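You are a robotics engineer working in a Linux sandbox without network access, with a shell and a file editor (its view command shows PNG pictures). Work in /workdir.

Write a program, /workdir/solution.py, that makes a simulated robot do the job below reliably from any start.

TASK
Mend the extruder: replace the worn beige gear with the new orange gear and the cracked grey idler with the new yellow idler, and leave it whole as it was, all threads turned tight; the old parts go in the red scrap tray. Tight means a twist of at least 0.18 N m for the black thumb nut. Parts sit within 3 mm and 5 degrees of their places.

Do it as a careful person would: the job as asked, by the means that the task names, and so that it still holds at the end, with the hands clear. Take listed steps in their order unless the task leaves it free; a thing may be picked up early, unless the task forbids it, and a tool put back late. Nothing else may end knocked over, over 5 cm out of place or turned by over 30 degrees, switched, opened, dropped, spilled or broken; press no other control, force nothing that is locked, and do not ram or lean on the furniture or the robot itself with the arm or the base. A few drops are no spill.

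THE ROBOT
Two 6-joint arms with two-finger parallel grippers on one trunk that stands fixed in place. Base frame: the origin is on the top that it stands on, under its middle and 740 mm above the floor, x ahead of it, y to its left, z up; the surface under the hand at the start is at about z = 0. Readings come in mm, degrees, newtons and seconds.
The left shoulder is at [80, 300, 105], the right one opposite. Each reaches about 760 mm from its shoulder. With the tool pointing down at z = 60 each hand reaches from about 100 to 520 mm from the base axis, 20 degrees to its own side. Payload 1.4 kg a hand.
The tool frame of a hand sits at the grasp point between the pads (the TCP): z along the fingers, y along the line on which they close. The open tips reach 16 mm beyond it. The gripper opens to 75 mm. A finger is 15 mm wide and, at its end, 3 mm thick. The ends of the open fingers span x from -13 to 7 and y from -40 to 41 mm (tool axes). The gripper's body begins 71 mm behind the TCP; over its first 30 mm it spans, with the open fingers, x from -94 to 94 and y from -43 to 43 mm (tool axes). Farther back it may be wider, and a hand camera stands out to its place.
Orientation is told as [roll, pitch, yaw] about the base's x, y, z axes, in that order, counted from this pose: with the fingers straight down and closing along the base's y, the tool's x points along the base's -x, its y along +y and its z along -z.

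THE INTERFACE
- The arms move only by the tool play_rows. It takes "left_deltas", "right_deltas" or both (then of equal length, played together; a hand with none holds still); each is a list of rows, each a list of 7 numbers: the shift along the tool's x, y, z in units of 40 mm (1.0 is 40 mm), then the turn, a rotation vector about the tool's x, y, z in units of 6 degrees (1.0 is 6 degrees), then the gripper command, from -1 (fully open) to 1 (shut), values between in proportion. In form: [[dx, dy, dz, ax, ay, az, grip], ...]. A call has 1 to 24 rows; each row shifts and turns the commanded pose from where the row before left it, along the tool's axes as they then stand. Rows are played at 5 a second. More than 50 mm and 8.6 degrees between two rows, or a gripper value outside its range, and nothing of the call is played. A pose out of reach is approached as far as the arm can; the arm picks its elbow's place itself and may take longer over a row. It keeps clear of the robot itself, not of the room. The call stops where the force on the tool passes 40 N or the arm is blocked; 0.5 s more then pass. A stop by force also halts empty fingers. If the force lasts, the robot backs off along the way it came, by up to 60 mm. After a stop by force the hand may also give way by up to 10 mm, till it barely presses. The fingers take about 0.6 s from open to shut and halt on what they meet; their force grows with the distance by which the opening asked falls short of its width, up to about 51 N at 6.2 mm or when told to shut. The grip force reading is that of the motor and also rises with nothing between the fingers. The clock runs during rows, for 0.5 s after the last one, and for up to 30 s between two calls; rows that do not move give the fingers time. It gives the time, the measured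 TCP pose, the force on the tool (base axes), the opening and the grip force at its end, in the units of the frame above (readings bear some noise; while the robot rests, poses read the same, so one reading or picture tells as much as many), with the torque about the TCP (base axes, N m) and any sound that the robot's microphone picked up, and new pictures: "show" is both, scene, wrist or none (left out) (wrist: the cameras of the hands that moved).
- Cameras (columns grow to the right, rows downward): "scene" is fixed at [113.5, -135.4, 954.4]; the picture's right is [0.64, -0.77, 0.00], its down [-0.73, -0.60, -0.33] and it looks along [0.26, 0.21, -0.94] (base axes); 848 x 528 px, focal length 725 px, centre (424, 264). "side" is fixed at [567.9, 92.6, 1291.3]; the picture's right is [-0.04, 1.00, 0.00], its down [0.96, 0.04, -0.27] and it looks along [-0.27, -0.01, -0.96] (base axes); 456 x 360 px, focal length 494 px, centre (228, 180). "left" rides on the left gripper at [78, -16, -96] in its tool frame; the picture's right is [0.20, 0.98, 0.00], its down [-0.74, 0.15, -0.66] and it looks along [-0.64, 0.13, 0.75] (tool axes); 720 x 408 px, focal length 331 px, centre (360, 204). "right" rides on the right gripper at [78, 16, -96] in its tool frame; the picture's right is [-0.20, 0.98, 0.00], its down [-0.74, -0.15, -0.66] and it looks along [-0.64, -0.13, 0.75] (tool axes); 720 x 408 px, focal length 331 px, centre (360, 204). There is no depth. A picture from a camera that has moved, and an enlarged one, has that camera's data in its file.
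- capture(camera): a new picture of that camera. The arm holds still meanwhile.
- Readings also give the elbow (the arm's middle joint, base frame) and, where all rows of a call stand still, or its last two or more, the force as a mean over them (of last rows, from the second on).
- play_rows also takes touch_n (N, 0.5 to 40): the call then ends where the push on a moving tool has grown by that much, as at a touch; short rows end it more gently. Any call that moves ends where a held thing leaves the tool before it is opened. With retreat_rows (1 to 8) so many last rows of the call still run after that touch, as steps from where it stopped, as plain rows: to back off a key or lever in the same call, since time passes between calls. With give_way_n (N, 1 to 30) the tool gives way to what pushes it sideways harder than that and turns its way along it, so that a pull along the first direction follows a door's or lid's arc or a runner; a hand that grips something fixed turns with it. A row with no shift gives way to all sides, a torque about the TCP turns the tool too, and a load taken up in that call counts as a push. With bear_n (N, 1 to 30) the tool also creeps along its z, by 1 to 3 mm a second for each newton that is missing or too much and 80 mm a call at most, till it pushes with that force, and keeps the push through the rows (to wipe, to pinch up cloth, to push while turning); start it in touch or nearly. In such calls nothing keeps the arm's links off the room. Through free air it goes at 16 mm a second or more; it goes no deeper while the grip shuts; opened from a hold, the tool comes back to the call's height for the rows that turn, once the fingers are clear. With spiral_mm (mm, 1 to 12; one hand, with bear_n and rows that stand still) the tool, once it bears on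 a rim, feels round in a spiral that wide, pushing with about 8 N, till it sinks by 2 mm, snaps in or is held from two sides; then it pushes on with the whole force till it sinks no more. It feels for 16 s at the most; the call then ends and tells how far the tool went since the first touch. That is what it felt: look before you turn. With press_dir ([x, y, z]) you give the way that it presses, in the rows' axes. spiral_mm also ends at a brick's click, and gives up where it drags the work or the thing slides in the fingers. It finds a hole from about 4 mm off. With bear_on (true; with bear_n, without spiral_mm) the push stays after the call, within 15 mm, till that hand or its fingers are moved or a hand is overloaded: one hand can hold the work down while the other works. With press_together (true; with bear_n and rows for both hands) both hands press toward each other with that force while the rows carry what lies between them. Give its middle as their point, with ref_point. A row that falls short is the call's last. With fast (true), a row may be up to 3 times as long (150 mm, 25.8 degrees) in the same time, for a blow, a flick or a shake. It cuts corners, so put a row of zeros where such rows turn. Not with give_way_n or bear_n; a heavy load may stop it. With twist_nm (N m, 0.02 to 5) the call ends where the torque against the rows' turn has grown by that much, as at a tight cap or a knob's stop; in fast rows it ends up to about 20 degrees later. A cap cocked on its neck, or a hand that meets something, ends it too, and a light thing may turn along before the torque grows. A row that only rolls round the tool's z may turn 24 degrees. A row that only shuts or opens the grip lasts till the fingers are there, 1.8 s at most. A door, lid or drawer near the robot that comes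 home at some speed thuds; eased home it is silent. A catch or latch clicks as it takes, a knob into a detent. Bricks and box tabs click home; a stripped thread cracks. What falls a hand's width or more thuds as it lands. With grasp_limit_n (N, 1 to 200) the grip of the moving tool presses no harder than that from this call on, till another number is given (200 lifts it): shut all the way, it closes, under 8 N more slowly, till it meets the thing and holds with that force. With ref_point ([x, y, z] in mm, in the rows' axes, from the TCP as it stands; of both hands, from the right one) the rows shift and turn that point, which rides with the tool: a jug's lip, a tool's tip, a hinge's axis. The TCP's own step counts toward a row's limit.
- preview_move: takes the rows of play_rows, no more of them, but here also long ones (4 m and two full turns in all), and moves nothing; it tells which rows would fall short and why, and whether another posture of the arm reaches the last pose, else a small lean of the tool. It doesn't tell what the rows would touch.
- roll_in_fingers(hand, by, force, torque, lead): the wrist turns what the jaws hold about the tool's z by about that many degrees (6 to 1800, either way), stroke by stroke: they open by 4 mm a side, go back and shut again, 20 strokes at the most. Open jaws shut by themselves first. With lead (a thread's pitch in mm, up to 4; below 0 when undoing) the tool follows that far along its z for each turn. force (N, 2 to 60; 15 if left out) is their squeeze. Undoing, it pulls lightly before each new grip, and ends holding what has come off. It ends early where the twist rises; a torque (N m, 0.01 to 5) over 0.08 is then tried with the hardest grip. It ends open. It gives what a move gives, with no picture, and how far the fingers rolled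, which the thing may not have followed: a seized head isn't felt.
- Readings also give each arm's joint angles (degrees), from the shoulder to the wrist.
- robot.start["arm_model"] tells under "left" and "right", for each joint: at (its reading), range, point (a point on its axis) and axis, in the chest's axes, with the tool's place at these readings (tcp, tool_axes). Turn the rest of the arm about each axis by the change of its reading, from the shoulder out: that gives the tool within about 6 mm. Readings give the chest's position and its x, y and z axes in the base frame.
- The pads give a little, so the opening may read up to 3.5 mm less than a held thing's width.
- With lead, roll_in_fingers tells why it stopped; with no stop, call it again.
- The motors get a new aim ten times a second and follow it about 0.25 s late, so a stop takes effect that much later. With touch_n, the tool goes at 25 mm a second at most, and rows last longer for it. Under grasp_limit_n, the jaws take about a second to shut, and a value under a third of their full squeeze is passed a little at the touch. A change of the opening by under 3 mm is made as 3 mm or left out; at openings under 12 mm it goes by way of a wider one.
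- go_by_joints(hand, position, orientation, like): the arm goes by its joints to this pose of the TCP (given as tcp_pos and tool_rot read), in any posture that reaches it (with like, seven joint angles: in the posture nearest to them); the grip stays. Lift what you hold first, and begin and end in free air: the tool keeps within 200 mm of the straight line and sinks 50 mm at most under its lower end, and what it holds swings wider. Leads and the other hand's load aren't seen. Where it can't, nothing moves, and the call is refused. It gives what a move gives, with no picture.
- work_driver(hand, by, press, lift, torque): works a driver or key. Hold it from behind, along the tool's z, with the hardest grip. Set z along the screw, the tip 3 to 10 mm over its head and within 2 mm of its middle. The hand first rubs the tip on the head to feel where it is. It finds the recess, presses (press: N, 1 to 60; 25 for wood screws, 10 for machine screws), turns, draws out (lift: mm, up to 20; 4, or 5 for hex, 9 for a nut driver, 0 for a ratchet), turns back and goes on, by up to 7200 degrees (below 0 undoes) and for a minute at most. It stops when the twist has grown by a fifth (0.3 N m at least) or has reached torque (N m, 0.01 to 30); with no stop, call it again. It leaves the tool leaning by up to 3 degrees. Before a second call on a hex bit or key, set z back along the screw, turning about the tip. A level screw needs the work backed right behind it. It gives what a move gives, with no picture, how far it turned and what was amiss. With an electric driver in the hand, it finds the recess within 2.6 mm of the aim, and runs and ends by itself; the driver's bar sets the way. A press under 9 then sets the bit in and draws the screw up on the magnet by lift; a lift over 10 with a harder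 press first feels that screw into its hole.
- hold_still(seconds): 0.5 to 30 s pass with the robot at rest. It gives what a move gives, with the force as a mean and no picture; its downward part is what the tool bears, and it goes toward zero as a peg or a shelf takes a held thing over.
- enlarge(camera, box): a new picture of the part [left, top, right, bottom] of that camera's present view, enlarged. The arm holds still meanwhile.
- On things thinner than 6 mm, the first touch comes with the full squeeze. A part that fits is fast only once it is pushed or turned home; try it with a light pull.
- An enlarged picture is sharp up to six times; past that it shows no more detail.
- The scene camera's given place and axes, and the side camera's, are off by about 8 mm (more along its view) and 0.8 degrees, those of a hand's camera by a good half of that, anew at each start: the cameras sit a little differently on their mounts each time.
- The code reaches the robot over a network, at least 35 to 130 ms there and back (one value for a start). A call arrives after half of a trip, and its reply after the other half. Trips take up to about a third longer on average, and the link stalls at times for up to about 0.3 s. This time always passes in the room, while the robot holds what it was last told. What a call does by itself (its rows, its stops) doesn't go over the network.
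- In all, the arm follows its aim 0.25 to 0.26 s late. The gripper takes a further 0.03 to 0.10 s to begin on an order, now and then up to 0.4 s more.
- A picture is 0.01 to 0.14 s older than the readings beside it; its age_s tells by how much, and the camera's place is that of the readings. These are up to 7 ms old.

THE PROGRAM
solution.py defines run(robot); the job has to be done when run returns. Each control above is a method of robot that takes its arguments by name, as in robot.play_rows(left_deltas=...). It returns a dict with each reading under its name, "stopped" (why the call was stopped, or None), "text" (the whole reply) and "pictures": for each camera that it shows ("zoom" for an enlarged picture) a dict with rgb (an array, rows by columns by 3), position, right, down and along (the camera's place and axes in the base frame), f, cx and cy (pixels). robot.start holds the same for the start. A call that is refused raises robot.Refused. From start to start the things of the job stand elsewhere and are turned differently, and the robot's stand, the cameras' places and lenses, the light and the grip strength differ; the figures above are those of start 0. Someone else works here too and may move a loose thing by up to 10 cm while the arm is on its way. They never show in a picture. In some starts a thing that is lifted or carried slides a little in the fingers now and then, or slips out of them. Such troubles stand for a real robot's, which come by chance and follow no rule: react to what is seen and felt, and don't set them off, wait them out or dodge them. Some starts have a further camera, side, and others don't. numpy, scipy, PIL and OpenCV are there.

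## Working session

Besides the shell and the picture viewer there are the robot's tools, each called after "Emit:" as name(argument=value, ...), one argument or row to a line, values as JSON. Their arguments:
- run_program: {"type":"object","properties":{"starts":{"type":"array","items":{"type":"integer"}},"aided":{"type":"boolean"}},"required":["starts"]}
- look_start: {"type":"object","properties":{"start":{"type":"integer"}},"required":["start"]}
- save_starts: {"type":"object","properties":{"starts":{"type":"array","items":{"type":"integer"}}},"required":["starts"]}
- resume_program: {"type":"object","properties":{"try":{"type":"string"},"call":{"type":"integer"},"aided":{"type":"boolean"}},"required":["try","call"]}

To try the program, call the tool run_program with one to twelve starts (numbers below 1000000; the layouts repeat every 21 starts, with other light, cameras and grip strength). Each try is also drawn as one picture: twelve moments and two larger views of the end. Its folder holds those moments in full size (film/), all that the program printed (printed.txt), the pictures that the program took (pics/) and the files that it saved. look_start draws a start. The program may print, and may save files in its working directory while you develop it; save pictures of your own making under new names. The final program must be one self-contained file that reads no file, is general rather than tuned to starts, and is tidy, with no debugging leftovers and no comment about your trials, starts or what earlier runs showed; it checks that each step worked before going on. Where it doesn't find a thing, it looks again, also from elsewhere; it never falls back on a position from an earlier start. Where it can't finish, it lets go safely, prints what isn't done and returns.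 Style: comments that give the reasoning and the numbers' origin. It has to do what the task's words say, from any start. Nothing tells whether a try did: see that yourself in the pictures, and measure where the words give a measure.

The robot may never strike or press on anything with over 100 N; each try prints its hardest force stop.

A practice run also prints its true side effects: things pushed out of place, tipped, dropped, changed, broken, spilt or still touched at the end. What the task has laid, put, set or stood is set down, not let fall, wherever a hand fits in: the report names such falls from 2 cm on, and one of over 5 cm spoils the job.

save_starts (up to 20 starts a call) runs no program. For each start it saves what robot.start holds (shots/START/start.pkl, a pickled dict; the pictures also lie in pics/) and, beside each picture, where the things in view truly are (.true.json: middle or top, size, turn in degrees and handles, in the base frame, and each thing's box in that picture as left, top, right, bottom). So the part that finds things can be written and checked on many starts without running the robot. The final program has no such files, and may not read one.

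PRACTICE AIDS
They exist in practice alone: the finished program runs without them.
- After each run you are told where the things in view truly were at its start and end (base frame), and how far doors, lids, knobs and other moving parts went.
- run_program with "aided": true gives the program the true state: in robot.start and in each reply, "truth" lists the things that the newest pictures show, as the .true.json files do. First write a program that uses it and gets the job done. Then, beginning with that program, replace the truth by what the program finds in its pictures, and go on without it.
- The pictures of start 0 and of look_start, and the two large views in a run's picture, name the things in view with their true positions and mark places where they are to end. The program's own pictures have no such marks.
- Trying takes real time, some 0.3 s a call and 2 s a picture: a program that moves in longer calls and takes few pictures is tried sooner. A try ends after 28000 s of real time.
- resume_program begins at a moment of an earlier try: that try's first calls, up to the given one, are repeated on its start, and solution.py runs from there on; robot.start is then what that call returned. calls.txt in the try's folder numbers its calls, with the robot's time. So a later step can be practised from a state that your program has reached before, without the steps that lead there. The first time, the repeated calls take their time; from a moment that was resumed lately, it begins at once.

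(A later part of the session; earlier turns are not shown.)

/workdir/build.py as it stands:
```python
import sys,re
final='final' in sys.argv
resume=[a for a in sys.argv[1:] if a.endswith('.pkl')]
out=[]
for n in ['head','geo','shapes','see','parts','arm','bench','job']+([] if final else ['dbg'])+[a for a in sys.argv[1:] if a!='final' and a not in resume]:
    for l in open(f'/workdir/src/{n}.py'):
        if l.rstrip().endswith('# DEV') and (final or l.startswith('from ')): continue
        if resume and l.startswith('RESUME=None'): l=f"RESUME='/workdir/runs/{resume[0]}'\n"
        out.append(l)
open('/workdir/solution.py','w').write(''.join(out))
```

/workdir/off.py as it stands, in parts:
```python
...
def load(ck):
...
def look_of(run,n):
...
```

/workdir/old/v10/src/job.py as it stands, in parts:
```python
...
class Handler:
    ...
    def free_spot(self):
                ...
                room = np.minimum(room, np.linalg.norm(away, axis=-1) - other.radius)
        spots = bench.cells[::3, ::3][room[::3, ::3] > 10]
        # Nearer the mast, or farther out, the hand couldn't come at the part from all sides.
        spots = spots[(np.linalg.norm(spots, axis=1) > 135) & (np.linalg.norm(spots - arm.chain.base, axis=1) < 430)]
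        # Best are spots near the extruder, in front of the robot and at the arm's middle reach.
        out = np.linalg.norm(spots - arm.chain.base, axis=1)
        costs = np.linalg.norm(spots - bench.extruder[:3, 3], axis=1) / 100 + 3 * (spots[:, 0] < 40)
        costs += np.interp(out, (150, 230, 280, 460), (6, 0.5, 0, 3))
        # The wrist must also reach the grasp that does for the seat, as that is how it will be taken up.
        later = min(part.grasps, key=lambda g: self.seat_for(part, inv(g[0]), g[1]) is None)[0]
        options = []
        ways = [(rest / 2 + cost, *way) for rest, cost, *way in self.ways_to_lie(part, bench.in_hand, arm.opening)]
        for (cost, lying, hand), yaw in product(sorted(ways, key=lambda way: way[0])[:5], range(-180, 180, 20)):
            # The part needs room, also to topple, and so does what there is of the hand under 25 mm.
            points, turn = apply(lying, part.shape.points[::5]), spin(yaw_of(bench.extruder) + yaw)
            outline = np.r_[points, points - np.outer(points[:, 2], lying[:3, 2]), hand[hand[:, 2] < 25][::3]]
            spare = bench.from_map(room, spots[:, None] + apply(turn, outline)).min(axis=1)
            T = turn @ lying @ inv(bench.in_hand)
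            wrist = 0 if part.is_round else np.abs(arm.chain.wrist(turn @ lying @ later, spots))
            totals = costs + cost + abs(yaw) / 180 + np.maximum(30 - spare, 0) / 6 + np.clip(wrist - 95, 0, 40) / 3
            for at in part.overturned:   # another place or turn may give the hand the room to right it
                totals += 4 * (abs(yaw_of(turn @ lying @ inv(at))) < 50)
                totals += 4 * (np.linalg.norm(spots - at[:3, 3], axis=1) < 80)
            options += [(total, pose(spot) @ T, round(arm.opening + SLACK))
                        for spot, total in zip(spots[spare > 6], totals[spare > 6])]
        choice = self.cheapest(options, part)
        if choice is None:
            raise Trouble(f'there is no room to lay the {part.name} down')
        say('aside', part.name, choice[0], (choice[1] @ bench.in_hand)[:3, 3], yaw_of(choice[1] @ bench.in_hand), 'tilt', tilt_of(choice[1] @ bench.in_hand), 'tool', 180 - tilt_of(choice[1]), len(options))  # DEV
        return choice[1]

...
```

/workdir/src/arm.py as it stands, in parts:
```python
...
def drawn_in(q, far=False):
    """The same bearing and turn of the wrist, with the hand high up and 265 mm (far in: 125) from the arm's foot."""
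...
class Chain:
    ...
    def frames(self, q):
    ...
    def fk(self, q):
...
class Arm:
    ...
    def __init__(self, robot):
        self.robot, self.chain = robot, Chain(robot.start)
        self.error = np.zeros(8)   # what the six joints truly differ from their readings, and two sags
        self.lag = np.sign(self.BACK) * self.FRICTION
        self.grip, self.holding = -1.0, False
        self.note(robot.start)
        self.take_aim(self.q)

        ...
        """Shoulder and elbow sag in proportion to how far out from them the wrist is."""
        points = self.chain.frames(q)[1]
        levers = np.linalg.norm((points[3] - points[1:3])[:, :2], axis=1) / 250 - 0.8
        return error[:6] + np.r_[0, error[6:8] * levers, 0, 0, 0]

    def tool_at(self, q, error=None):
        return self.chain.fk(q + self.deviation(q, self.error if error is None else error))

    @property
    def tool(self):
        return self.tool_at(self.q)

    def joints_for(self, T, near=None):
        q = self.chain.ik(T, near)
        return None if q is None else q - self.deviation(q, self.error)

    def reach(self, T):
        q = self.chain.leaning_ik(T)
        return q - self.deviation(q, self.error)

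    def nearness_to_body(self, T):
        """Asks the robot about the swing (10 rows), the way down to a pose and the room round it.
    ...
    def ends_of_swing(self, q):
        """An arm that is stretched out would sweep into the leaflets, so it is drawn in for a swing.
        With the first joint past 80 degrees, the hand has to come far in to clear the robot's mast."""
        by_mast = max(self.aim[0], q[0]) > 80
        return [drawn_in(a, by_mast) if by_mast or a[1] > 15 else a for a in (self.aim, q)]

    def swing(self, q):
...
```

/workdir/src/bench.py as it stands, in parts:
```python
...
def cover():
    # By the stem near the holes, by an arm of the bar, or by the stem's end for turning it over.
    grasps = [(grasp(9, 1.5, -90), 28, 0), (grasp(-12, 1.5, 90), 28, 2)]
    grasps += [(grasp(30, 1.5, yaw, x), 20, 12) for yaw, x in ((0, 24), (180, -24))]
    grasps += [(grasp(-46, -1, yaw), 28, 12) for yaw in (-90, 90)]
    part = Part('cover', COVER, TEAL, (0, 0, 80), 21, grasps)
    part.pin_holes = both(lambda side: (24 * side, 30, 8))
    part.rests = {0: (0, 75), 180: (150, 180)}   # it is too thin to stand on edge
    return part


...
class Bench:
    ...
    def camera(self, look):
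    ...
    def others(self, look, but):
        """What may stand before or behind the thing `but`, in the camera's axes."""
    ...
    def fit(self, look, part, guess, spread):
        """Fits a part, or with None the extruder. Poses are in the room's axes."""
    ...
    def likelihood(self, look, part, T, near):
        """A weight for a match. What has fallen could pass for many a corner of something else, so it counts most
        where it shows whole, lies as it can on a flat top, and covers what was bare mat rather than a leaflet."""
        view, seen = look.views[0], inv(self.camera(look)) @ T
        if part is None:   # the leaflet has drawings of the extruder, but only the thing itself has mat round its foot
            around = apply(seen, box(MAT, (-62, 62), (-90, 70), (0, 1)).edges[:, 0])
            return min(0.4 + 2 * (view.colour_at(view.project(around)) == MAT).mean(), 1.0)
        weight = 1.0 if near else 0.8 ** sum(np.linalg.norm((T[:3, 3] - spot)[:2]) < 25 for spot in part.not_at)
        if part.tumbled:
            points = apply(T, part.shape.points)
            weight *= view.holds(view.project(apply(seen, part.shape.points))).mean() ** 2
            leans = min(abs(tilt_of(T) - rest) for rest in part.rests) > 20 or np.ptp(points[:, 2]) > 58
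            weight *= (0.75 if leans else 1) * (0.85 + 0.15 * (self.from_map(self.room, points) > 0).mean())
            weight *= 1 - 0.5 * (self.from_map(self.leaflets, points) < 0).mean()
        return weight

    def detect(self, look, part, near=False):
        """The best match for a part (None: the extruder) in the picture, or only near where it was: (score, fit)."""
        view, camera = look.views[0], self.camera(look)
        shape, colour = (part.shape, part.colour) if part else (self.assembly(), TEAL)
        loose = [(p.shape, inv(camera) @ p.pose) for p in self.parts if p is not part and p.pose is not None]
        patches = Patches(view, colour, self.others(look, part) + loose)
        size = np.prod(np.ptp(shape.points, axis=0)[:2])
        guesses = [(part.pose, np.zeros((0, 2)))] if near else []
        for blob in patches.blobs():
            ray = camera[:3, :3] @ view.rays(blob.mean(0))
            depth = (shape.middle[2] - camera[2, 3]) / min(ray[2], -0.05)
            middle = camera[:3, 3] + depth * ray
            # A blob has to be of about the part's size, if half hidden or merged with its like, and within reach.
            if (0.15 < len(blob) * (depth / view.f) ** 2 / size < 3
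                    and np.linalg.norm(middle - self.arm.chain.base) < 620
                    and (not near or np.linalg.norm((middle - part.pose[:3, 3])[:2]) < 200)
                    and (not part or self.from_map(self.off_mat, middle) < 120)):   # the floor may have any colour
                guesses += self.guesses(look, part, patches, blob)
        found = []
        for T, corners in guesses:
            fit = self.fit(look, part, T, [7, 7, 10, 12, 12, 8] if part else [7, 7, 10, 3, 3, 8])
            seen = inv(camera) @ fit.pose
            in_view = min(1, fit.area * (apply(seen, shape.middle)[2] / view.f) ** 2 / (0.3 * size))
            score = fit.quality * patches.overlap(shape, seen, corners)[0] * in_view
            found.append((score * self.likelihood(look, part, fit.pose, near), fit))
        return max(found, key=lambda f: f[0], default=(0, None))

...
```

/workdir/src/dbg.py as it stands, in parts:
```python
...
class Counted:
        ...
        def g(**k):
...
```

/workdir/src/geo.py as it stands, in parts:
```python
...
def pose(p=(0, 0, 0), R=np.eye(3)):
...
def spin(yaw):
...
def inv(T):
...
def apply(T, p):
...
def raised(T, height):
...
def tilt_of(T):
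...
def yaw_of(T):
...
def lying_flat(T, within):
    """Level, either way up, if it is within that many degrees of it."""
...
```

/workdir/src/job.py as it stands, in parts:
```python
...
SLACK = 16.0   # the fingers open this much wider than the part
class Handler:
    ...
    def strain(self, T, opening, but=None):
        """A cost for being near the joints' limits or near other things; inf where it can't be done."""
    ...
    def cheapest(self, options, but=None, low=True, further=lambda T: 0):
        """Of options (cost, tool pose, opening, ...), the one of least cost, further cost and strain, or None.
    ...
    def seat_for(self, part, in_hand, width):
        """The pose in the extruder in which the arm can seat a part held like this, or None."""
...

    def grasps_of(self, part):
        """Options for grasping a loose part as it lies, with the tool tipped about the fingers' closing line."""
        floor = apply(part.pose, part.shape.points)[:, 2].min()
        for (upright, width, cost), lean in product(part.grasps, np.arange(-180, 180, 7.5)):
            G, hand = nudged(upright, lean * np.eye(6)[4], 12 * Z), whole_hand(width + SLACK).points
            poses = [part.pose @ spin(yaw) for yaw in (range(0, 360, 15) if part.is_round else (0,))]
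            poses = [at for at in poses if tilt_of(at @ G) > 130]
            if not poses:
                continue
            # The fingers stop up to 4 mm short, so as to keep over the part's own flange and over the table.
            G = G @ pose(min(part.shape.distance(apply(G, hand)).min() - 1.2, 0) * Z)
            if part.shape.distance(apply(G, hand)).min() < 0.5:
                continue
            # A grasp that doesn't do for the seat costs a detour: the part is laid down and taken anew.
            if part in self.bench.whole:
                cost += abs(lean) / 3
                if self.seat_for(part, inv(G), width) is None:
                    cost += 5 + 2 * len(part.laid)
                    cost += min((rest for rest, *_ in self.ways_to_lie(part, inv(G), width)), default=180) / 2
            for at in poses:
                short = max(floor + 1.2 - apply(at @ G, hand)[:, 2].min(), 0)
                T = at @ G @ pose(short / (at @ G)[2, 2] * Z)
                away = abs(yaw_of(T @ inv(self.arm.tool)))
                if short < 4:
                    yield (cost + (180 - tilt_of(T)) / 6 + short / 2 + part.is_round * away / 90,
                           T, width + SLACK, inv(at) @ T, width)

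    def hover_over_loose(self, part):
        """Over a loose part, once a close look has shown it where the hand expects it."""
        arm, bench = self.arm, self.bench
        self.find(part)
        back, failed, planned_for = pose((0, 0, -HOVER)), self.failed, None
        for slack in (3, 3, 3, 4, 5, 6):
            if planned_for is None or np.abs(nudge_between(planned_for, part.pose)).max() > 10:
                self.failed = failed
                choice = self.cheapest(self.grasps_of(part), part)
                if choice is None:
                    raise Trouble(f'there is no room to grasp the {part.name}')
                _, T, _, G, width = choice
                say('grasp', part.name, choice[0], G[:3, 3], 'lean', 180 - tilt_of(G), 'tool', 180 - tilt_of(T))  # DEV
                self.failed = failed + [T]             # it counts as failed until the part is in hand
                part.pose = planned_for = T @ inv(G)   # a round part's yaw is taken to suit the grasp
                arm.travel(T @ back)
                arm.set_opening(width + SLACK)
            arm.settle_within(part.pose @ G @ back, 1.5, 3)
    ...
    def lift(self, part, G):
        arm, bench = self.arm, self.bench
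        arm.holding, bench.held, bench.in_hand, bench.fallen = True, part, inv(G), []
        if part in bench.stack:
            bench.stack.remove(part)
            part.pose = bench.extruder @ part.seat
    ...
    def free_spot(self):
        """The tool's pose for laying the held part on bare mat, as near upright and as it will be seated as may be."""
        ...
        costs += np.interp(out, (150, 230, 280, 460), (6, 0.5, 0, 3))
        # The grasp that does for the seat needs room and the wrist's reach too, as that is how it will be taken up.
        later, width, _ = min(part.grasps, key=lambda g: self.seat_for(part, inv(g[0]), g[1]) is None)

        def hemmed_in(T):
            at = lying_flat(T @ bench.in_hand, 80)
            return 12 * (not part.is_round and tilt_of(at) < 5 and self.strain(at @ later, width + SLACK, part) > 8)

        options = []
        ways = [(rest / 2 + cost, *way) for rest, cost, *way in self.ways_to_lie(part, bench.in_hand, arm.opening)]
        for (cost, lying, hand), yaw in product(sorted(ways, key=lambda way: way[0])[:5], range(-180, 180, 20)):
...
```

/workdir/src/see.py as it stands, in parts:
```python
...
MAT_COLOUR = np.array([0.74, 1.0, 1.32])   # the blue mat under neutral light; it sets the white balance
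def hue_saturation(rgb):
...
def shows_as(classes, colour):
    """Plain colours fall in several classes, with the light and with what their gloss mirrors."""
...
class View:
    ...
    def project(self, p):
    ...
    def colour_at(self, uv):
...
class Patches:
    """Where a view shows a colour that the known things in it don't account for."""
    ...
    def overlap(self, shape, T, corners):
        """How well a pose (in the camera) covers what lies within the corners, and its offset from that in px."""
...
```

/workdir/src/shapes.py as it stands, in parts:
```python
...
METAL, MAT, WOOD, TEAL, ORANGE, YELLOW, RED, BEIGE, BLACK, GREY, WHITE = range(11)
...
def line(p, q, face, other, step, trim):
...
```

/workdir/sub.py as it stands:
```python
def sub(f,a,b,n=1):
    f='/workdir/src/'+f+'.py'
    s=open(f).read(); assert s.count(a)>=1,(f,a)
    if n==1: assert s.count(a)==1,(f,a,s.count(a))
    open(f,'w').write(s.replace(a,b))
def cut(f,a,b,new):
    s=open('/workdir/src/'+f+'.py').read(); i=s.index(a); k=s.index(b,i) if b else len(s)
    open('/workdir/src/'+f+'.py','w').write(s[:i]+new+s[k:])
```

View /workdir/v/m1.png

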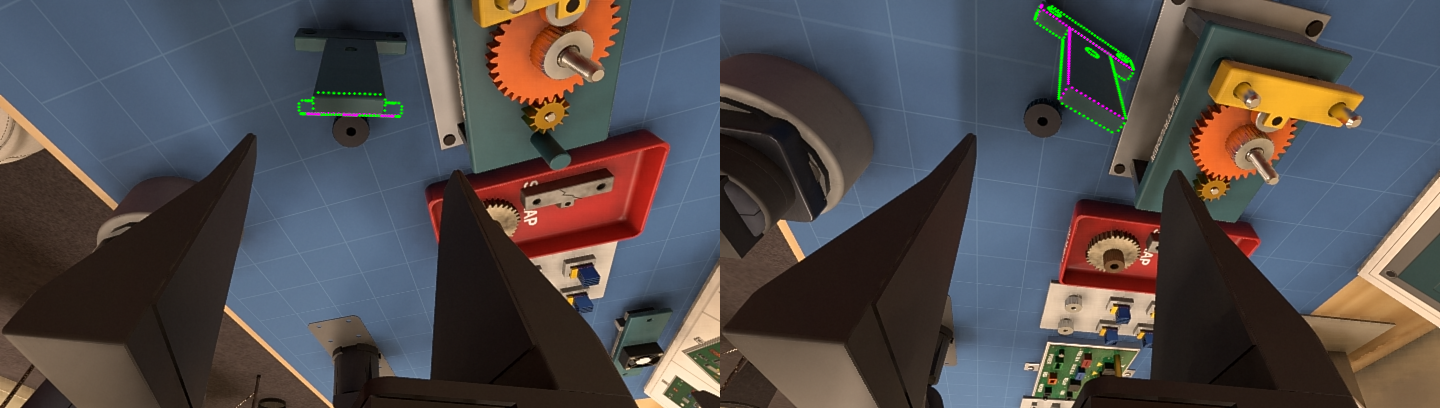

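```bash
cd /workdir && cat > t41.py <<'EOF'
from off import *
j=load('058_start84/ck608.pkl'); c=j.arm.chain
for q in ((5,85),(-30,115),(-5,80),(-8,80),(0,70),(-10,85),(-40,110),(-30,100),(-35,100)):
    T=c.fk(np.array([0,*q,85,90,0.])); print(q,T[:3,3]-c.base,180-tilt_of(T))
print(c.low,c.high)
EOF
python3 build.py; python3 t41.py; grep -n "drawn_in\|TRAVEL_HEIGHT" src/*.py
```

```text
(5, 85) [265.05  -0.05 184.92] 4.9982310110854655
(-30, 115) [125.12  -0.06 170.59] 9.998230413461954
(-5, 80) [258.88  -0.05 248.63] 19.99823011012174
(-8, 80) [251.04  -0.05 260.93] 22.998230069495435
(0, 70) [291.32  -0.05 272.91] 24.998230047571326
(-10, 85) [236.04  -0.05 245.62] 19.998230110121767
(-40, 110) [121.58  -0.06 211.13] 24.998230047571354
(-30, 100) [159.28  -0.06 237.53] 24.998230047571326
(-35, 100) [147.21  -0.06 249.17] 29.998230004785682
[-148.  -88.    2.  -88.    2. -118.] [173. 118. 175.  88. 178. 118.]
src/arm.py:26:def drawn_in(q, far=False):
src/arm.py:97:    TRAVEL_HEIGHT = 155.0   # a held part then passes 25 mm over the extruder's stud
src/arm.py:228:        height, aims = self.TRAVEL_HEIGHT - self.tool[2, 3], []
src/arm.py:235:            aims.append(drawn_in(self.aim))
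src/arm.py:243:        return [drawn_in(a, by_mast) if by_mast or a[1] > 15 else a for a in (self.aim, q)]
src/arm.py:252:        height = max(self.TRAVEL_HEIGHT - T[2, 3], 0)
src/job.py:419:            arm.travel(raised(T, max(arm.TRAVEL_HEIGHT - T[2, 3], 125)))
```

```bash
cd /workdir && python3 - <<'EOF'
from sub import sub
sub('arm','''def drawn_in(q, far=False):
    """The same bearing and turn of the wrist, with the hand high up and 265 mm (far in: 125) from the arm's foot."""
    return np.array([q[0], *((-30, 115) if far else (5, 85)), 85, 90, q[5]])
''','''def drawn_in(q, far=False, higher=False):
    """The same bearing and turn of the wrist, with the hand 265 mm (far in: 125) from the arm's foot,
    and about 180 mm (higher: 260) over the table."""
    shoulder, elbow = (-30, 115) if far else (5, 85)
    return np.array([q[0], shoulder - 5 * higher, elbow - 15 * higher, 85, 90, q[5]])
''')
sub('arm','''        self.grip, self.holding = -1.0, False
''','''        self.grip, self.holding = -1.0, False
        self.overhang = 0.0        # how far from the TCP a held part reaches
''')
sub('arm','''    def joints_for(self, T, near=None):''','''    @property
    def dangling(self):
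        """A long part that is held by its end may hang 70 mm lower than any other."""
        return self.holding and self.overhang > 80

    def joints_for(self, T, near=None):''')
sub('arm',"height, aims = self.TRAVEL_HEIGHT - self.tool[2, 3], []","height, aims = self.TRAVEL_HEIGHT + 70 * self.dangling - self.tool[2, 3], []")
sub('arm',"aims.append(drawn_in(self.aim))","aims.append(drawn_in(self.aim, higher=self.dangling))")
sub('arm','''        by_mast = max(self.aim[0], q[0]) > 80
        return [drawn_in(a, by_mast) if by_mast or a[1] > 15 else a for a in (self.aim, q)]
''','''        by_mast, higher = max(self.aim[0], q[0]) > 80, self.dangling
        return [drawn_in(a, by_mast, higher) if by_mast or higher or a[1] > 15 else a for a in (self.aim, q)]
''')
sub('job','''        arm.holding, bench.held, bench.in_hand, bench.fallen = True, part, inv(G), []
''','''        arm.holding, bench.held, bench.in_hand, bench.fallen = True, part, inv(G), []
        arm.overhang = np.linalg.norm(part.shape.points - G[:3, 3], axis=1).max()
''')
sub('bench','''    part.rests = {0: (0, 75), 180: (150, 180)}   # it is too thin to stand on edge
''','''    part.rests = {0: (0, 75), 90: (80, 85), 180: (150, 180)}   # it is so thin that it topples from 6 degrees off edge
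''')
sub('bench','''        size = np.prod(np.ptp(shape.points, axis=0)[:2])
''','''        if part is self.cover and part.tumbled:   # on edge it is in its own shade, and may partly show as black
            patches.unclear += view.colours == BLACK
        size = np.prod(np.ptp(shape.points, axis=0)[:2])
''')
sub('bench',"or np.ptp(points[:, 2]) > 58","or 58 < np.ptp(points[:, 2]) < 95")
EOF
python3 build.py; cat > t42.py <<'EOF'
from off import *
j=load('060_start84/ck543.pkl'); b=j.bench; p=b.cover
for n in (67,68):
    s,f=b.detect(look_of('060_start84',n),p,near=True); print(n,s,f.pose[:3,3],tilt_of(f.pose),f.quality,f.match)
p.pose=None
for n in range(69,87):
    s,f=b.detect(look_of('060_start84',n),p)
    if f: print(n,round(s,2),f.pose[:3,3],round(tilt_of(f.pose)),round(f.quality,2),round(f.match,2))
EOF
python3 t42.py
```

```text
67 0.09036987108752484 [181.76  75.57  45.01] 64.1010504069533 0.6404597145107985 0.8151093439363817
68 0.38158424756732123 [187.66  92.52  40.23] 89.88654864980332 0.6629292287288956 0.503125
70 0.52 [191.52  99.94  36.97] 91 0.59 0.62
71 0.05 [562.19 149.89  45.35] 60 0.4 0.57
79 0.45 [189.35  90.44  38.24] 90 0.52 0.59
82 0.58 [189.49  90.41  35.92] 89 0.65 0.62
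```

```bash
cd /workdir && cat > t43.py <<'EOF'
from off import *
j=load('060_start84/ck543.pkl'); b=j.bench; p=b.cover
l=look_of('060_start84',68); s,f=b.detect(l,p,near=True); T=f.pose
for n in (67,68):
    l=look_of('060_start84',n); v=l.views[0]; cam=b.camera(l)
    f=b.fit(l,p,T,[7,7,10,12,12,8])
    P=Patches(v,TEAL,b.others(l,p)); P.unclear+=v.colours==BLACK
    print(n,f.quality,f.match,'overlap',P.overlap(p.shape,inv(cam)@f.pose,np.zeros((0,2)))[0],'lik',b.likelihood(l,p,f.pose,True))
    pts=apply(inv(cam)@f.pose,np.array([(0,y,z) for y in (-50,-30,-10,15) for z in (4,)],float)); uv=v.project(pts).astype(int)
    sm=cv2.GaussianBlur(v.rgb,(0,0),.8)*MAT_COLOUR/v.mat; h,s_,vv=hue_saturation(sm)
    print([(round(h[y,x]),round(float(s_[y,x]),2),round(float(vv[y,x]),2),int(v.colours[y,x])) for x,y in uv])
EOF
python3 t43.py; grep -n "MAT, " src/shapes.py
```

```text
67 0.5076972980126001 0.3934782608695652 overlap 0.6521739130434783 lik 1.0
[(186, 0.34, 0.34, 3), (202, 0.41, 0.4, 8), (206, 0.41, 0.41, 1), (185, 0.33, 0.24, 8)]
68 0.6540944345331078 0.503125 overlap 0.7292817679558011 lik 0.9959058384842785
[(171, 0.29, 0.48, 3), (203, 0.35, 0.42, 8), (204, 0.36, 0.44, 8), (206, 0.26, 0.42, 8)]
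8:METAL, MAT, WOOD, TEAL, ORANGE, YELLOW, RED, BEIGE, BLACK, GREY, WHITE = range(11)
```

```bash
cd /workdir && python3 - <<'EOF'
from sub import sub
sub('bench','''        if part is self.cover and part.tumbled:   # on edge it is in its own shade, and may partly show as black
            patches.unclear += view.colours == BLACK
        size = np.prod(np.ptp(shape.points, axis=0)[:2])
''','''        size = np.prod(np.ptp(shape.points, axis=0)[:2])
        if part is self.cover and part.tumbled:   # on edge less of it shows, and that in its own shade
            size *= 0.6
            patches.unclear += view.colours == BLACK
''')
sub('see','''    return shows_as(view.colour_at(grid), colour).mean(), len(grid) * np.prod(high - low) / 27 ** 2
''','''    shown = view.colour_at(grid)
    shaded = min((shown == BLACK).mean(), 0.5) if colour == TEAL else 0   # teal shows as black in the shade
    return shows_as(shown, colour).mean() / (1 - shaded), len(grid) * np.prod(high - low) / 27 ** 2
''')
EOF
python3 build.py; python3 t42.py; python3 build.py 060_start84/ck543.pkl
```

```text
67 0.35221990855255253 [190.36  99.86  40.84] 90.2068839492002 0.5359868173625799 0.7408906882591093
68 0.4841577322215236 [187.66  92.52  40.23] 89.88654864980332 0.6629292287288956 0.7630331753554502
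70 0.52 [191.52  99.94  36.97] 91 0.59 0.96
71 0.07 [530.58 167.48  62.75] 75 0.45 0.6
79 0.45 [189.35  90.44  38.24] 90 0.52 0.92
80 0.42 [189.07  91.21  39.13] 90 0.54 0.92
81 0.41 [191.92  99.57  38.4 ] 90 0.53 0.83
82 0.58 [189.49  90.41  35.92] 89 0.65 0.96
83 0.41 [189.67  87.79  33.63] 89 0.5 0.93
```

Emit:
resume_program(
  try="060_start84",
  call=543,
  aided=true,
)

```text
start 84: the program ran to its end; ended at 1532 s after 428 calls; force stops 0; side effects: none; picture: runs/061_start84/film.png
truly, at the start (base frame, mm): orange gear middle [329.0, 250.0, 24.0], turned 66.0 degrees; yellow idler middle [376.0, 65.0, 6.0], turned 178.0 degrees; extruder cover middle [280.0, 70.0, 84.0], turned -90.0 degrees; black thumb nut middle [280.0, 80.0, 94.0], turned -90.0 degrees; worn beige gear middle [280.0, 80.0, 67.0], turned -90.0 degrees; cracked grey idler middle [280.0, 105.0, 73.0], turned -90.0 degrees; red scrap tray top [295.0, -78.0, 4.0], turned -90.0 degrees; stepper driver middle [340.0, -228.0, 18.0], turned -90.0 degrees; fan bridge middle [425.0, -380.0, 23.0], turned -90.0 degrees; bridge rest middle [425.0, -380.0, 6.0], turned -90.0 degrees; stepper driver middle [290.0, -228.0, 18.0], turned -90.0 degrees; spares board middle [291.0, 244.0, 11.0], turned -95.0 degrees; stepper driver middle [340.0, -176.0, 18.0], turned -90.0 degrees; driver holder middle [290.0, -202.0, 6.0], turned -90.0 degrees; stepper driver middle [290.0, -176.0, 18.0], turned -90.0 degrees; controller leaflet middle [579.0, -380.0, 133.0], turned -90.0 degrees
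truly, at the end (base frame, mm): orange gear middle [280.0, 80.0, 67.0], turned 27.0 degrees; yellow idler middle [280.0, 105.0, 73.0], turned -90.0 degrees; extruder cover middle [281.0, 70.0, 84.0], turned -89.0 degrees; black thumb nut middle [280.0, 80.0, 95.0], turned -112.0 degrees; worn beige gear middle [257.0, -84.0, 16.0], turned -85.0 degrees; cracked grey idler middle [319.0, -69.0, 10.0], turned -90.0 degrees; red scrap tray top [295.0, -78.0, 4.0], turned -90.0 degrees; stepper driver middle [340.0, -228.0, 18.0], turned -90.0 degrees; fan bridge middle [425.0, -380.0, 23.0], turned -90.0 degrees; bridge rest middle [425.0, -380.0, 6.0], turned -90.0 degrees; stepper driver middle [290.0, -228.0, 18.0], turned -90.0 degrees; stepper driver middle [340.0, -176.0, 18.0], turned -90.0 degrees; driver holder middle [290.0, -202.0, 6.0], turned -90.0 degrees; stepper driver middle [290.0, -176.0, 18.0], turned -90.0 degrees; controller leaflet middle [579.0, -380.0, 133.0], turned -90.0 degrees; steel thumb nut middle [235.0, -228.0, 13.0], turned -90.0 degrees
truly, parts that move: motor pinion turns from 0 (shut) to 360 (open) degrees: 0 at the start, 0 to 0 on the way, 0 at the end
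Trouble: the arm was stopped (out of reach)
Done.
```

```bash
cd /workdir && cat > lg3.sh <<'EOF'
grep -nE "CHECKPOINT|TROUBLE|^grasp|^aside|down on|in hand|sight|holes.*[0-9]|truth" runs/$1/log.txt | awk '/truth/{if (int($NF/15)==p) next; p=int($NF/15)} {print}' | cut -c1-${3:-130} | head -${2:-70}
EOF
sh lg3.sh 061_start84; grep -n -B6 -A3 TROUBLE runs/061_start84/log.txt | grep -v truth | cut -c1-420; grep -n "  wind" runs/061_start84/log.txt | tail -12
```

```text
1:  truth extruder cover [192.0, 97.0, 50.0] -111.00 90
35:down on cover 0.36 [190.63  99.63  40.97] [158.46  90.18]
67:down on cover 0.47 [187.9   92.08  40.71] [-20.07  89.96]
75:down on, closer 0.64 [187.8   92.34  41.49] 90.13
77:grasp cover 37.52 [ -0.   -20.49  13.99] lean 45.00 tool 45.14
135:  in hand cover 0.56 [-1.31 -0.16 23.84] [ -70.27    0.34 -165.53]
136:CHECKPOINT call 580 t 901.90 stack ['new gear', 'new idler'] held cover real 272.44
143:aside cover 22.43 [146.94 149.04  13.72] -59.70 tilt 20.00 tool 26.00 3429
144:  truth extruder cover [145.0, 129.0, 135.0] -153.00 158
162:  truth extruder cover [140.0, 145.0, 4.0] -150.00 180
166:CHECKPOINT call 596 t 924.10 stack ['new gear', 'new idler'] held None real 299.59
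200:down on cover 0.71 [147.98 150.58  -2.95] [-60.08   2.22]
207:  holes True [0.09 0.05]
208:down on, closer 0.87 [147.05 150.03   8.11] 179.23
211:grasp cover 163.76 [  0.     4.78 -10.26] lean 165.00 tool 15.00
231:  holes False [0.09]
240:  truth extruder cover [138.0, 152.0, 15.0] -150.00 178
253:  in hand cover 0.92 [ 5.17  0.08 13.24] [   0.02 -169.08   -1.1 ]
254:CHECKPOINT call 624 t 960.00 stack ['new gear', 'new idler'] held cover real 332.92
257:aside cover 101.54 [360.17 158.31  12.23] 113.19 tilt 174.79 tool 5.96 4609
279:  truth extruder cover [351.0, 161.0, 4.0] 170.00 180
283:CHECKPOINT call 637 t 980.00 stack ['new gear', 'new idler'] held None real 358.85
316:down on cover 0.68 [359.71 159.58  -4.08] [-100.44    1.24]
323:  holes True [0.09 0.22]
324:down on, closer 0.84 [359.25 159.42   5.06] 178.79
326:grasp cover 165.76 [  0.     4.78 -10.26] lean 165.00 tool 15.00
349:  holes False [0.05]
356:  truth extruder cover [343.0, 162.0, 11.0] 169.00 177
369:  in hand cover 0.76 [6.58 0.04 9.61] [   0.42 -164.14   -0.09]
370:CHECKPOINT call 664 t 1016.60 stack ['new gear', 'new idler'] held cover real 391.35
372:aside cover 103.07 [439.94 119.69  11.49] 1.33 tilt 175.00 tool 10.86 4561
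394:  truth extruder cover [442.0, 132.0, 4.0] 90.00 180
398:CHECKPOINT call 676 t 1036.20 stack ['new gear', 'new idler'] held None real 416.48
448:down on cover 0.67 [438.78 122.21  -1.91] [179.07   2.16]
455:  holes True [0.1  0.31]
456:down on, closer 0.82 [439.29 122.45   7.11] 178.38
458:grasp cover 167.76 [  0.     4.78 -10.26] lean 165.00 tool 15.00
490:  truth extruder cover [434.0, 134.0, 10.0] 89.00 179
503:  in hand cover 0.68 [6.   0.09 9.51] [   1.09 -165.45   -0.6 ]
504:CHECKPOINT call 705 t 1076.10 stack ['new gear', 'new idler'] held cover real 454.89
509:aside cover 109.50 [143.34   0.25  11.82] 34.66 tilt 174.96 tool 9.55 4551
528:  truth extruder cover [142.0, 12.0, 4.0] 109.00 180
532:CHECKPOINT call 718 t 1096.70 stack ['new gear', 'new idler'] held None real 480.89
565:down on cover 0.66 [142.52   1.39   0.7 ] [-161.16    1.11]
572:  holes True [0.04 0.01]
573:down on, closer 0.85 [142.68   1.57   1.38] 1.13
575:grasp cover 23.00 [ -0.  -12.   17.5] lean 0.00 tool 0.00
595:  holes True [0.13]
600:grasp cover 89.38 [  0.   -53.6  -10.16] lean 150.00 tool 30.00
640:  truth extruder cover [139.0, 19.0, 14.0] 110.00 178
642:  truth extruder cover [137.0, 12.0, 211.0] 109.00 180
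644:  truth extruder cover [137.0, 12.0, 210.0] 109.00 179
669:  in hand cover 0.55 [-43.26   0.91  37.91] [  -1.57 -150.06   -0.22]
670:CHECKPOINT call 758 t 1149.70 stack ['new gear', 'new idler'] held cover real 529.93
673:aside cover 80.84 [181.98 159.25  40.19] -78.92 tilt 85.00 tool 65.07 3531
674:  truth extruder cover [98.0, 48.0, 227.0] 8.00 124
676:  truth extruder cover [245.0, 47.0, 186.0] 122.00 71
686:  truth extruder cover [230.0, 47.0, 121.0] 115.00 76
688:TROUBLE the arm was stopped (out of reach) 
689:CHECKPOINT call 766 t 1168.10 stack ['new gear', 'new idler'] held cover real 555.56
701:aside cover 84.99 [111.84  87.52  40.19] 141.08 tilt 85.00 tool 65.07 3531
702:  truth extruder cover [102.0, 114.0, 227.0] 73.00 163
704:  truth extruder cover [235.0, 197.0, 238.0] -121.00 135
706:  truth extruder cover [171.0, 33.0, 177.0] 125.00 71
718:  truth extruder cover [109.0, 86.0, 107.0] 69.00 85
730:  truth extruder cover [147.0, 133.0, 7.0] 52.00 4
733:CHECKPOINT call 787 t 1209.50 stack ['new gear', 'new idler'] held None real 604.87
758:down on cover 0.88 [138.54 123.83   2.07] [142.57   0.49]
763:  holes True [ 0. -0.]
764:down on, closer 0.79 [138.3  123.84   2.93] 1.15
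683-  play 2 [ 0.03  0.86  1.29 -5.08 -0.86 -3.83] [-1.2, -3.6, -1.6] -0.05 26.70 None 
685-  resync [ 0.16  0.95  0.95 -2.58  0.17 -1.87] None 
687-  play 23 [ -7.38 -12.29   9.9  -64.75  14.67 -51.36] [3.3, 3.8, -0.2] 0.02 26.70 None left hand out of reach, approached as far as the arm can: row 10 (row 10: the arm would meet the robot's body; short by 7.0 mm and 2.0 degrees)
688:TROUBLE the arm was stopped (out of reach) 
689-CHECKPOINT call 766 t 1168.10 stack ['new gear', 'new idler'] held cover real 555.56
691-  play 6 [-0.17  1.2   0.49 -1.01 -0.18 -0.36] [2.5, 0.3, -3.6] -0.01 26.70 None 
1040:  wind 5.92 0.03 91.76 23.10
1042:  wind 5.63 0.27 91.85 23.10
1044:  wind 4.22 0.44 91.86 23.10
1046:  wind 1.73 0.50 91.89 23.10
1048:  wind -0.69 0.52 91.92 23.40
```

```bash
cd /workdir && python3 - <<'EOF'
from sub import sub
sub('job','''                if part.tumbled:
                    look = bench.look(apply(fit.pose, part.shape.points))
''','''                if part.tumbled:
                    if part.pin_holes and fit.pose[:3, 2] @ part.pose[:3, 2] < 0:
                        fit.pose = fit.pose @ part.turned_over   # as it was, unless its holes show otherwise
                    look = bench.look(apply(fit.pose, part.shape.points))
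''')
sub('job','''    def grasps_of(self, part):
        """Options for grasping a loose part as it lies, with the tool tipped about the fingers' closing line."""
        floor = apply(part.pose, part.shape.points)[:, 2].min()''','''    def grasps_of(self, part, lying):
        """Options for grasping a loose part that lies so, with the tool tipped about the fingers' closing line."""
        floor = apply(lying, part.shape.points)[:, 2].min()''')
sub('job',"poses = [part.pose @ spin(yaw) for yaw in","poses = [lying @ spin(yaw) for yaw in")
sub('job',"self.cheapest(self.grasps_of(part), part)","self.cheapest(self.grasps_of(part, part.pose), part)")
sub('job','''        # The grasp that does for the seat needs room and the wrist's reach too, as that is how it will be taken up.
        later, width, _ = min(part.grasps, key=lambda g: self.seat_for(part, inv(g[0]), g[1]) is None)

        def hemmed_in(T):
            at = lying_flat(T @ bench.in_hand, 80)
            return 12 * (not part.is_round and tilt_of(at) < 5 and self.strain(at @ later, width + SLACK, part) > 8)

        options = []
''','''        # The wrist must also reach the grasp that does for the seat, as that is how it will be taken up.
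        later = min(part.grasps, key=lambda g: self.seat_for(part, inv(g[0]), g[1]) is None)[0]
        options, best_grasps = [], {}

        def hemmed_in(T):
            """A cost if, lying there, it leaves no room for any of the best grasps. A round part has many."""
            at = lying_flat(T @ bench.in_hand, 80)
            side = round(tilt_of(at) / 90)
            if side not in best_grasps:
                grasps = [] if part.is_round else sorted(self.grasps_of(part, at), key=lambda g: g[0])
                best_grasps[side] = [g for g in grasps[:3] if g[0] < grasps[0][0] + 20]
            strains = (self.strain(at @ G, opening, part) for _, _, opening, G, _ in best_grasps[side])
            return 0 if part.is_round or any(strain < 8 for strain in strains) else 12

''')
EOF
python3 build.py; cat > t39.py <<'EOF'
from off import *
import time
for ck in sys.argv[1:]:
    j=load(ck); b=j.bench; p=b.held; p.laid=[]
    for k in range(4):
        t=time.time(); T=j.free_spot(); at=T@b.in_hand; print(ck,p.name,'lay',at[:3,3],round(yaw_of(at)),'tilt',round(tilt_of(at)),'tool',round(180-tilt_of(T)),f'{time.time()-t:.1f}s',end=' -> ')
        p.pose=lying_flat(at,78); p.pose[2,3]-=apply(p.pose,p.shape.points)[:,2].min(); p.laid.append(at)
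        if k==0: print([(round(g[0]),round(180-tilt_of(g[3])),round(g[3][1,3])) for g in sorted(j.grasps_of(p,p.pose),key=lambda g:g[0])[:7]])
        c=j.cheapest(j.grasps_of(p,p.pose),p); print('grasp',round(c[0]),c[3][:3,3],round(180-tilt_of(c[3])))
        b.in_hand=inv(c[3]); p.pose=None; j.arm.opening=c[4]
        if j.seat_for(p,b.in_hand,c[4]) is not None: break
EOF
python3 t39.py 058_start84/ck608.pkl 060_start84/ck397.pkl 061_start84/ck624.pkl
```

```text
058_start84/ck608.pkl cover lay [131.39 107.69   0.  ] -40 tilt 0 tool 1 1.6s -> [(0, 0, 9), (4, 8, 11), (4, 8, 7), (8, 15, 12), (9, 0, -12), (12, 0, 30), (13, 8, -14)]
grasp 0 [ 0.   9.  17.5] 0
060_start84/ck397.pkl cover lay [118.38  92.1   11.65] -32 tilt 175 tool 9 2.3s -> [(74, 142, -56), (74, 142, -56), (75, 150, -54), (76, 150, -54), (121, 157, -52), (121, 157, -52), (156, 165, 5)]
grasp 74 [  0.   -55.72  -9.67] 142
060_start84/ck397.pkl cover lay [183.74 144.77  38.64] -80 tilt 75 tool 68 2.0s -> grasp 0 [ 0.   9.  17.5] 0
061_start84/ck624.pkl cover lay [118.45  92.03  12.23] -7 tilt 175 tool 6 2.5s -> [(74, 142, -56), (74, 142, -56), (75, 150, -54), (76, 150, -54), (121, 158, -52), (121, 158, -52), (156, 165, 5)]
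grasp 74 [ -0.   -55.72  -9.67] 142
061_start84/ck624.pkl cover lay [183.74 144.77  38.64] -80 tilt 75 tool 68 2.0s -> grasp 0 [ 0.   9.  17.5] 0
```

```bash
cd /workdir; python3 build.py 058_start84/ck371.pkl
```

```text
(no output)
```

Emit:
resume_program(
  try="058_start84",
  call=371,
  aided=true,
)

```text
start 84: the program ran to its end; ended at 739 s after 94 calls; force stops 0; side effects: ext cover is still touched; picture: runs/062_start84/film.png
truly, at the start (base frame, mm): orange gear middle [329.0, 250.0, 24.0], turned 66.0 degrees; yellow idler middle [376.0, 65.0, 6.0], turned 178.0 degrees; extruder cover middle [280.0, 70.0, 84.0], turned -90.0 degrees; black thumb nut middle [280.0, 80.0, 94.0], turned -90.0 degrees; worn beige gear middle [280.0, 80.0, 67.0], turned -90.0 degrees; cracked grey idler middle [280.0, 105.0, 73.0], turned -90.0 degrees; red scrap tray top [295.0, -78.0, 4.0], turned -90.0 degrees; stepper driver middle [340.0, -228.0, 18.0], turned -90.0 degrees; fan bridge middle [425.0, -380.0, 23.0], turned -90.0 degrees; bridge rest middle [425.0, -380.0, 6.0], turned -90.0 degrees; stepper driver middle [290.0, -228.0, 18.0], turned -90.0 degrees; spares board middle [291.0, 244.0, 11.0], turned -95.0 degrees; stepper driver middle [340.0, -176.0, 18.0], turned -90.0 degrees; driver holder middle [290.0, -202.0, 6.0], turned -90.0 degrees; stepper driver middle [290.0, -176.0, 18.0], turned -90.0 degrees; controller leaflet middle [579.0, -380.0, 133.0], turned -90.0 degrees
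truly, at the end (base frame, mm): orange gear middle [280.0, 80.0, 67.0], turned 27.0 degrees; yellow idler middle [280.0, 105.0, 73.0], turned -90.0 degrees; extruder cover middle [132.0, 87.0, 212.0], turned 49.0 degrees; black thumb nut middle [172.0, 43.0, 7.0], turned -157.0 degrees; worn beige gear middle [257.0, -84.0, 16.0], turned -85.0 degrees; cracked grey idler middle [319.0, -69.0, 10.0], turned -90.0 degrees; red scrap tray top [295.0, -78.0, 4.0], turned -90.0 degrees; stepper driver middle [340.0, -228.0, 18.0], turned -90.0 degrees; fan bridge middle [425.0, -380.0, 23.0], turned -90.0 degrees; bridge rest middle [425.0, -380.0, 6.0], turned -90.0 degrees; stepper driver middle [290.0, -228.0, 18.0], turned -90.0 degrees; stepper driver middle [340.0, -176.0, 18.0], turned -90.0 degrees; driver holder middle [290.0, -202.0, 6.0], turned -90.0 degrees; stepper driver middle [290.0, -176.0, 18.0], turned -90.0 degrees; controller leaflet middle [579.0, -380.0, 133.0], turned -90.0 degrees; steel thumb nut middle [235.0, -228.0, 13.0], turned -90.0 degrees
truly, parts that move: motor pinion turns from 0 (shut) to 360 (open) degrees: 0 at the start, 0 to 0 on the way, 0 at the end
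Trouble: a place is out of reach
Trouble: a place is out of reach
Trouble: a place is out of reach
Trouble: a place is out of reach
Trouble: a place is out of reach
Trouble: a place is out of reach
Trouble: a place is out of reach
Trouble: a place is out of reach
Trouble: a place is out of reach
Trouble: a place is out of reach
Trouble: a place is out of reach
Trouble: a place is out of reach
Trouble: a place is out of reach
Trouble: a place is out of reach
Trouble: a place is out of reach
Not done: the cover is not fitted; the thumb nut is not fitted; the thumb nut is not tight
```

```bash
cd /workdir && sh lg3.sh 062_start84 34; tail -12 runs/062_start84/log.txt | cut -c1-300
```

```text
1:  truth extruder cover [129.0, 103.0, 4.0] 10.00 180
33:down on cover 0.53 [115.6  100.47   5.03] [99.94  4.7 ]
40:  holes False [0.19]
41:down on, closer 0.88 [116.59  99.74  10.92] 177.29
43:grasp cover 153.76 [  0.     4.78 -10.26] lean 165.00 tool 15.00
70:  truth extruder cover [127.0, 111.0, 17.0] 10.00 178
72:  truth extruder cover [126.0, 106.0, 136.0] 10.00 180
83:  in hand cover 0.67 [ 8.54 -0.    8.8 ] [  -0.06 -165.71    0.06]
84:CHECKPOINT call 397 t 634.60 stack ['new gear', 'new idler'] held cover real 37.42
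88:aside cover 96.08 [118.42  92.06  11.5 ] -41.45 tilt 175.00 tool 9.29 4616
89:  truth extruder cover [125.0, 106.0, 134.0] 49.00 174
104:  truth extruder cover [128.0, 105.0, 4.0] 50.00 180
108:CHECKPOINT call 409 t 652.80 stack ['new gear', 'new idler'] held None real 61.03
141:down on cover 0.68 [117.53  94.97   0.25] [140.31   1.55]
148:  holes False [0.19 0.14]
149:down on, closer 0.77 [117.57  94.95   7.5 ] 178.21
151:grasp cover 74.32 [ -0.   -55.72  -9.67] lean 142.50 tool 37.50
178:  truth extruder cover [119.0, 110.0, 19.0] 50.00 179
180:  truth extruder cover [132.0, 87.0, 212.0] 48.00 162
207:  in hand cover 0.48 [-40.88  -0.48  43.26] [   0.7  -143.51   -0.09]
208:CHECKPOINT call 435 t 691.60 stack ['new gear', 'new idler'] held cover real 100.96
213:aside cover 47.04 [198.73 144.86  38.86] -79.91 tilt 75.00 tool 68.51 2069
214:TROUBLE a place is out of reach 
215:CHECKPOINT call 437 t 691.60 stack ['new gear', 'new idler'] held cover real 107.55
220:aside cover 47.04 [198.73 144.86  38.86] -79.91 tilt 75.00 tool 68.51 2069
221:TROUBLE a place is out of reach 
222:CHECKPOINT call 439 t 691.60 stack ['new gear', 'new idler'] held cover real 114.05
227:aside cover 47.04 [198.73 144.86  38.86] -79.91 tilt 75.00 tool 68.51 2069
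228:TROUBLE a place is out of reach 
229:CHECKPOINT call 441 t 691.60 stack ['new gear', 'new idler'] held cover real 120.44
234:aside cover 47.04 [198.73 144.86  38.86] -79.91 tilt 75.00 tool 68.51 2069
235:TROUBLE a place is out of reach 
236:CHECKPOINT call 443 t 691.60 stack ['new gear', 'new idler'] held cover real 126.78
241:aside cover 47.04 [198.73 144.86  38.86] -79.91 tilt 75.00 tool 68.51 2069
  truth extruder cover [132.0, 87.0, 212.0] 49.00 163
  preview [113.83 104.44  92.75] [130.41  18.01 134.49  78.74 142.61 -33.04] left hand would fall short: row 11, 12 (row 11: joint 4 at its end (1 is at the shoulder); short by 153.0 mm and 84.0 degrees; another posture of the arm reaches the last pose)
  truth extruder cover [132.0, 87.0, 212.0] 49.00 163
  preview [173.89 140.22  92.75] [111.89  17.74 135.31  79.39 141.44 -31.54] left hand would fall short: row 11, 12, 13, 14, 15, 16, 17, 18, 19 (row 11: joint 4 at its end (1 is at the shoulder); short by 158.0 mm and 90.0 degrees; no clear posture reaches the last pose from h
aside cover 47.04 [198.73 144.86  38.86] -79.91 tilt 75.00 tool 68.51 2069
TROUBLE a place is out of reach 
  truth extruder cover [132.0, 87.0, 212.0] 49.00 163
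  preview [113.83 104.44  92.75] [130.41  18.01 134.49  78.74 142.61 -33.04] left hand would fall short: row 11, 12 (row 11: joint 4 at its end (1 is at the shoulder); short by 153.0 mm and 84.0 degrees; another posture of the arm reaches the last pose)
  truth extruder cover [132.0, 87.0, 212.0] 49.00 163
  preview [173.89 140.22  92.75] [111.89  17.74 135.31  79.39 141.44 -31.54] left hand would fall short: row 11, 12, 13, 14, 15, 16, 17, 18, 19 (row 11: joint 4 at its end (1 is at the shoulder); short by 158.0 mm and 90.0 degrees; no clear posture reaches the last pose from h
aside cover 47.04 [198.73 144.86  38.86] -79.91 tilt 75.00 tool 68.51 2069
TROUBLE a place is out of reach 
```

```bash
cd /workdir && python3 build.py; cat > t44.py <<'EOF'
from off import *
j=load('062_start84/ck435.pkl'); b=j.bench; p=b.held; a=j.arm
got=[]
_c=j.cheapest
def ch(options,*A,**k):
    if len(options)>100: got.extend(options)
    return _c(options,*A,**k)
j.cheapest=ch
j.free_spot(); n=0
for c,T,o in sorted(got,key=lambda o:o[0]):
    s=j.strain(T,o,p)
    if s<12:
        q=a.joints_for(T); d=np.linalg.norm((a.chain.frames(q)[1][3]-a.chain.base)[:2])
        try: path=np.array([a.reach(raised(T,h)) for h in range(0,130,25)]); step=np.abs(np.diff(path,axis=0)).max()
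        except Trouble: step=999
        n+=1
        if n%4==1: print(round(c,1),round(s,1),T[:3,3].round(),q.round(),'d',round(d),'step',round(step))
        if n>110: break
EOF
python3 t44.py
```

```text
44.4 10.4 [ 99. 104.  93.] [128.  19. 136.  75. 144. -36.] d 264 step 999
45.3 9.6 [174. 125.  93.] [105.  18. 136.  72. 147. -39.] d 263 step 999
45.9 3.9 [159. 140.  93.] [110.  18. 138.  75. 143. -33.] d 257 step 999
46.6 7.5 [ 88. 143.  93.] [ 22.  18. 140.  79.  42.  24.] d 251 step 109
47.1 4.3 [129. 104.  93.] [121.  13. 141.  67. 150. -45.] d 240 step 999
47.8 5.1 [144. 123.  89.] [ 13.  24. 138.  75.  30.  28.] d 261 step 999
48.2 3.9 [ 99. 119.  93.] [131.  18. 138.  76. 142. -33.] d 255 step 999
48.6 5.8 [ 73. 143.  93.] [ 24.  16. 143.  77.  40.  26.] d 236 step 136
49.1 2.1 [112. 135.  93.] [ 12.  12. 146.  72.  34.  33.] d 221 step 175
49.5 9.4 [144. 140.  93.] [114.  20. 136.  78. 140. -29.] d 265 step 999
50.0 2.0 [117.  83.  93.] [125.  -4. 155.  40. 157. -79.] d 172 step 9
50.9 2.1 [119. 110.  93.] [ 14. -12. 162.  45.  21.  73.] d 139 step 10
51.4 2.0 [ 97. 135.  93.] [ 13.   9. 150.  70.  33.  35.] d 205 step 320
51.8 2.1 [149. 125.  93.] [  6.   2. 153.  58.  25.  54.] d 187 step 97
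53.8 3.2 [ 97. 150.  93.] [  7.  10. 150.  73.  38.  29.] d 206 step 194
68.3 8.5 [ 92. 103.  98.] [128.   9. 134.  73. 138. -46.] d 255 step 999
69.0 7.4 [ 62. 118.  98.] [136.  13. 131.  79. 133. -36.] d 271 step 999
69.6 3.1 [ 92. 118.  98.] [131.   8. 137.  74. 136. -43.] d 246 step 999
70.1 4.7 [ 96. 124.  98.] [ 28.   8. 136.  76.  43.  38.] d 249 step 999
70.5 7.9 [111. 139.  98.] [ 22.  11. 134.  80.  47.  33.] d 260 step 11
70.7 1.9 [182. 127.  98.] [101.   5. 137.  67. 142. -54.] d 241 step 999
71.1 2.0 [182. 103.  98.] [104. -10. 150.  46. 147. -84.] d 178 step 8
71.3 2.0 [182. 148.  98.] [108. -19. 156.  56. 147. -76.] d 144 step 8
71.5 5.7 [152. 127.  98.] [109.  10. 134.  74. 137. -44.] d 258 step 999
71.9 8.0 [122. 142.  98.] [118.  12. 133.  80. 131. -34.] d 263 step 11
72.1 1.9 [137. 114.  98.] [ 18.   3. 140.  68.  37.  51.] d 230 step 145
72.5 2.0 [122.  99.  98.] [ 24.  -1. 143.  62.  34.  60.] d 213 step 127
72.6 4.6 [178. 126.  96.] [103.  11. 137.  69. 144. -47.] d 252 step 999
```

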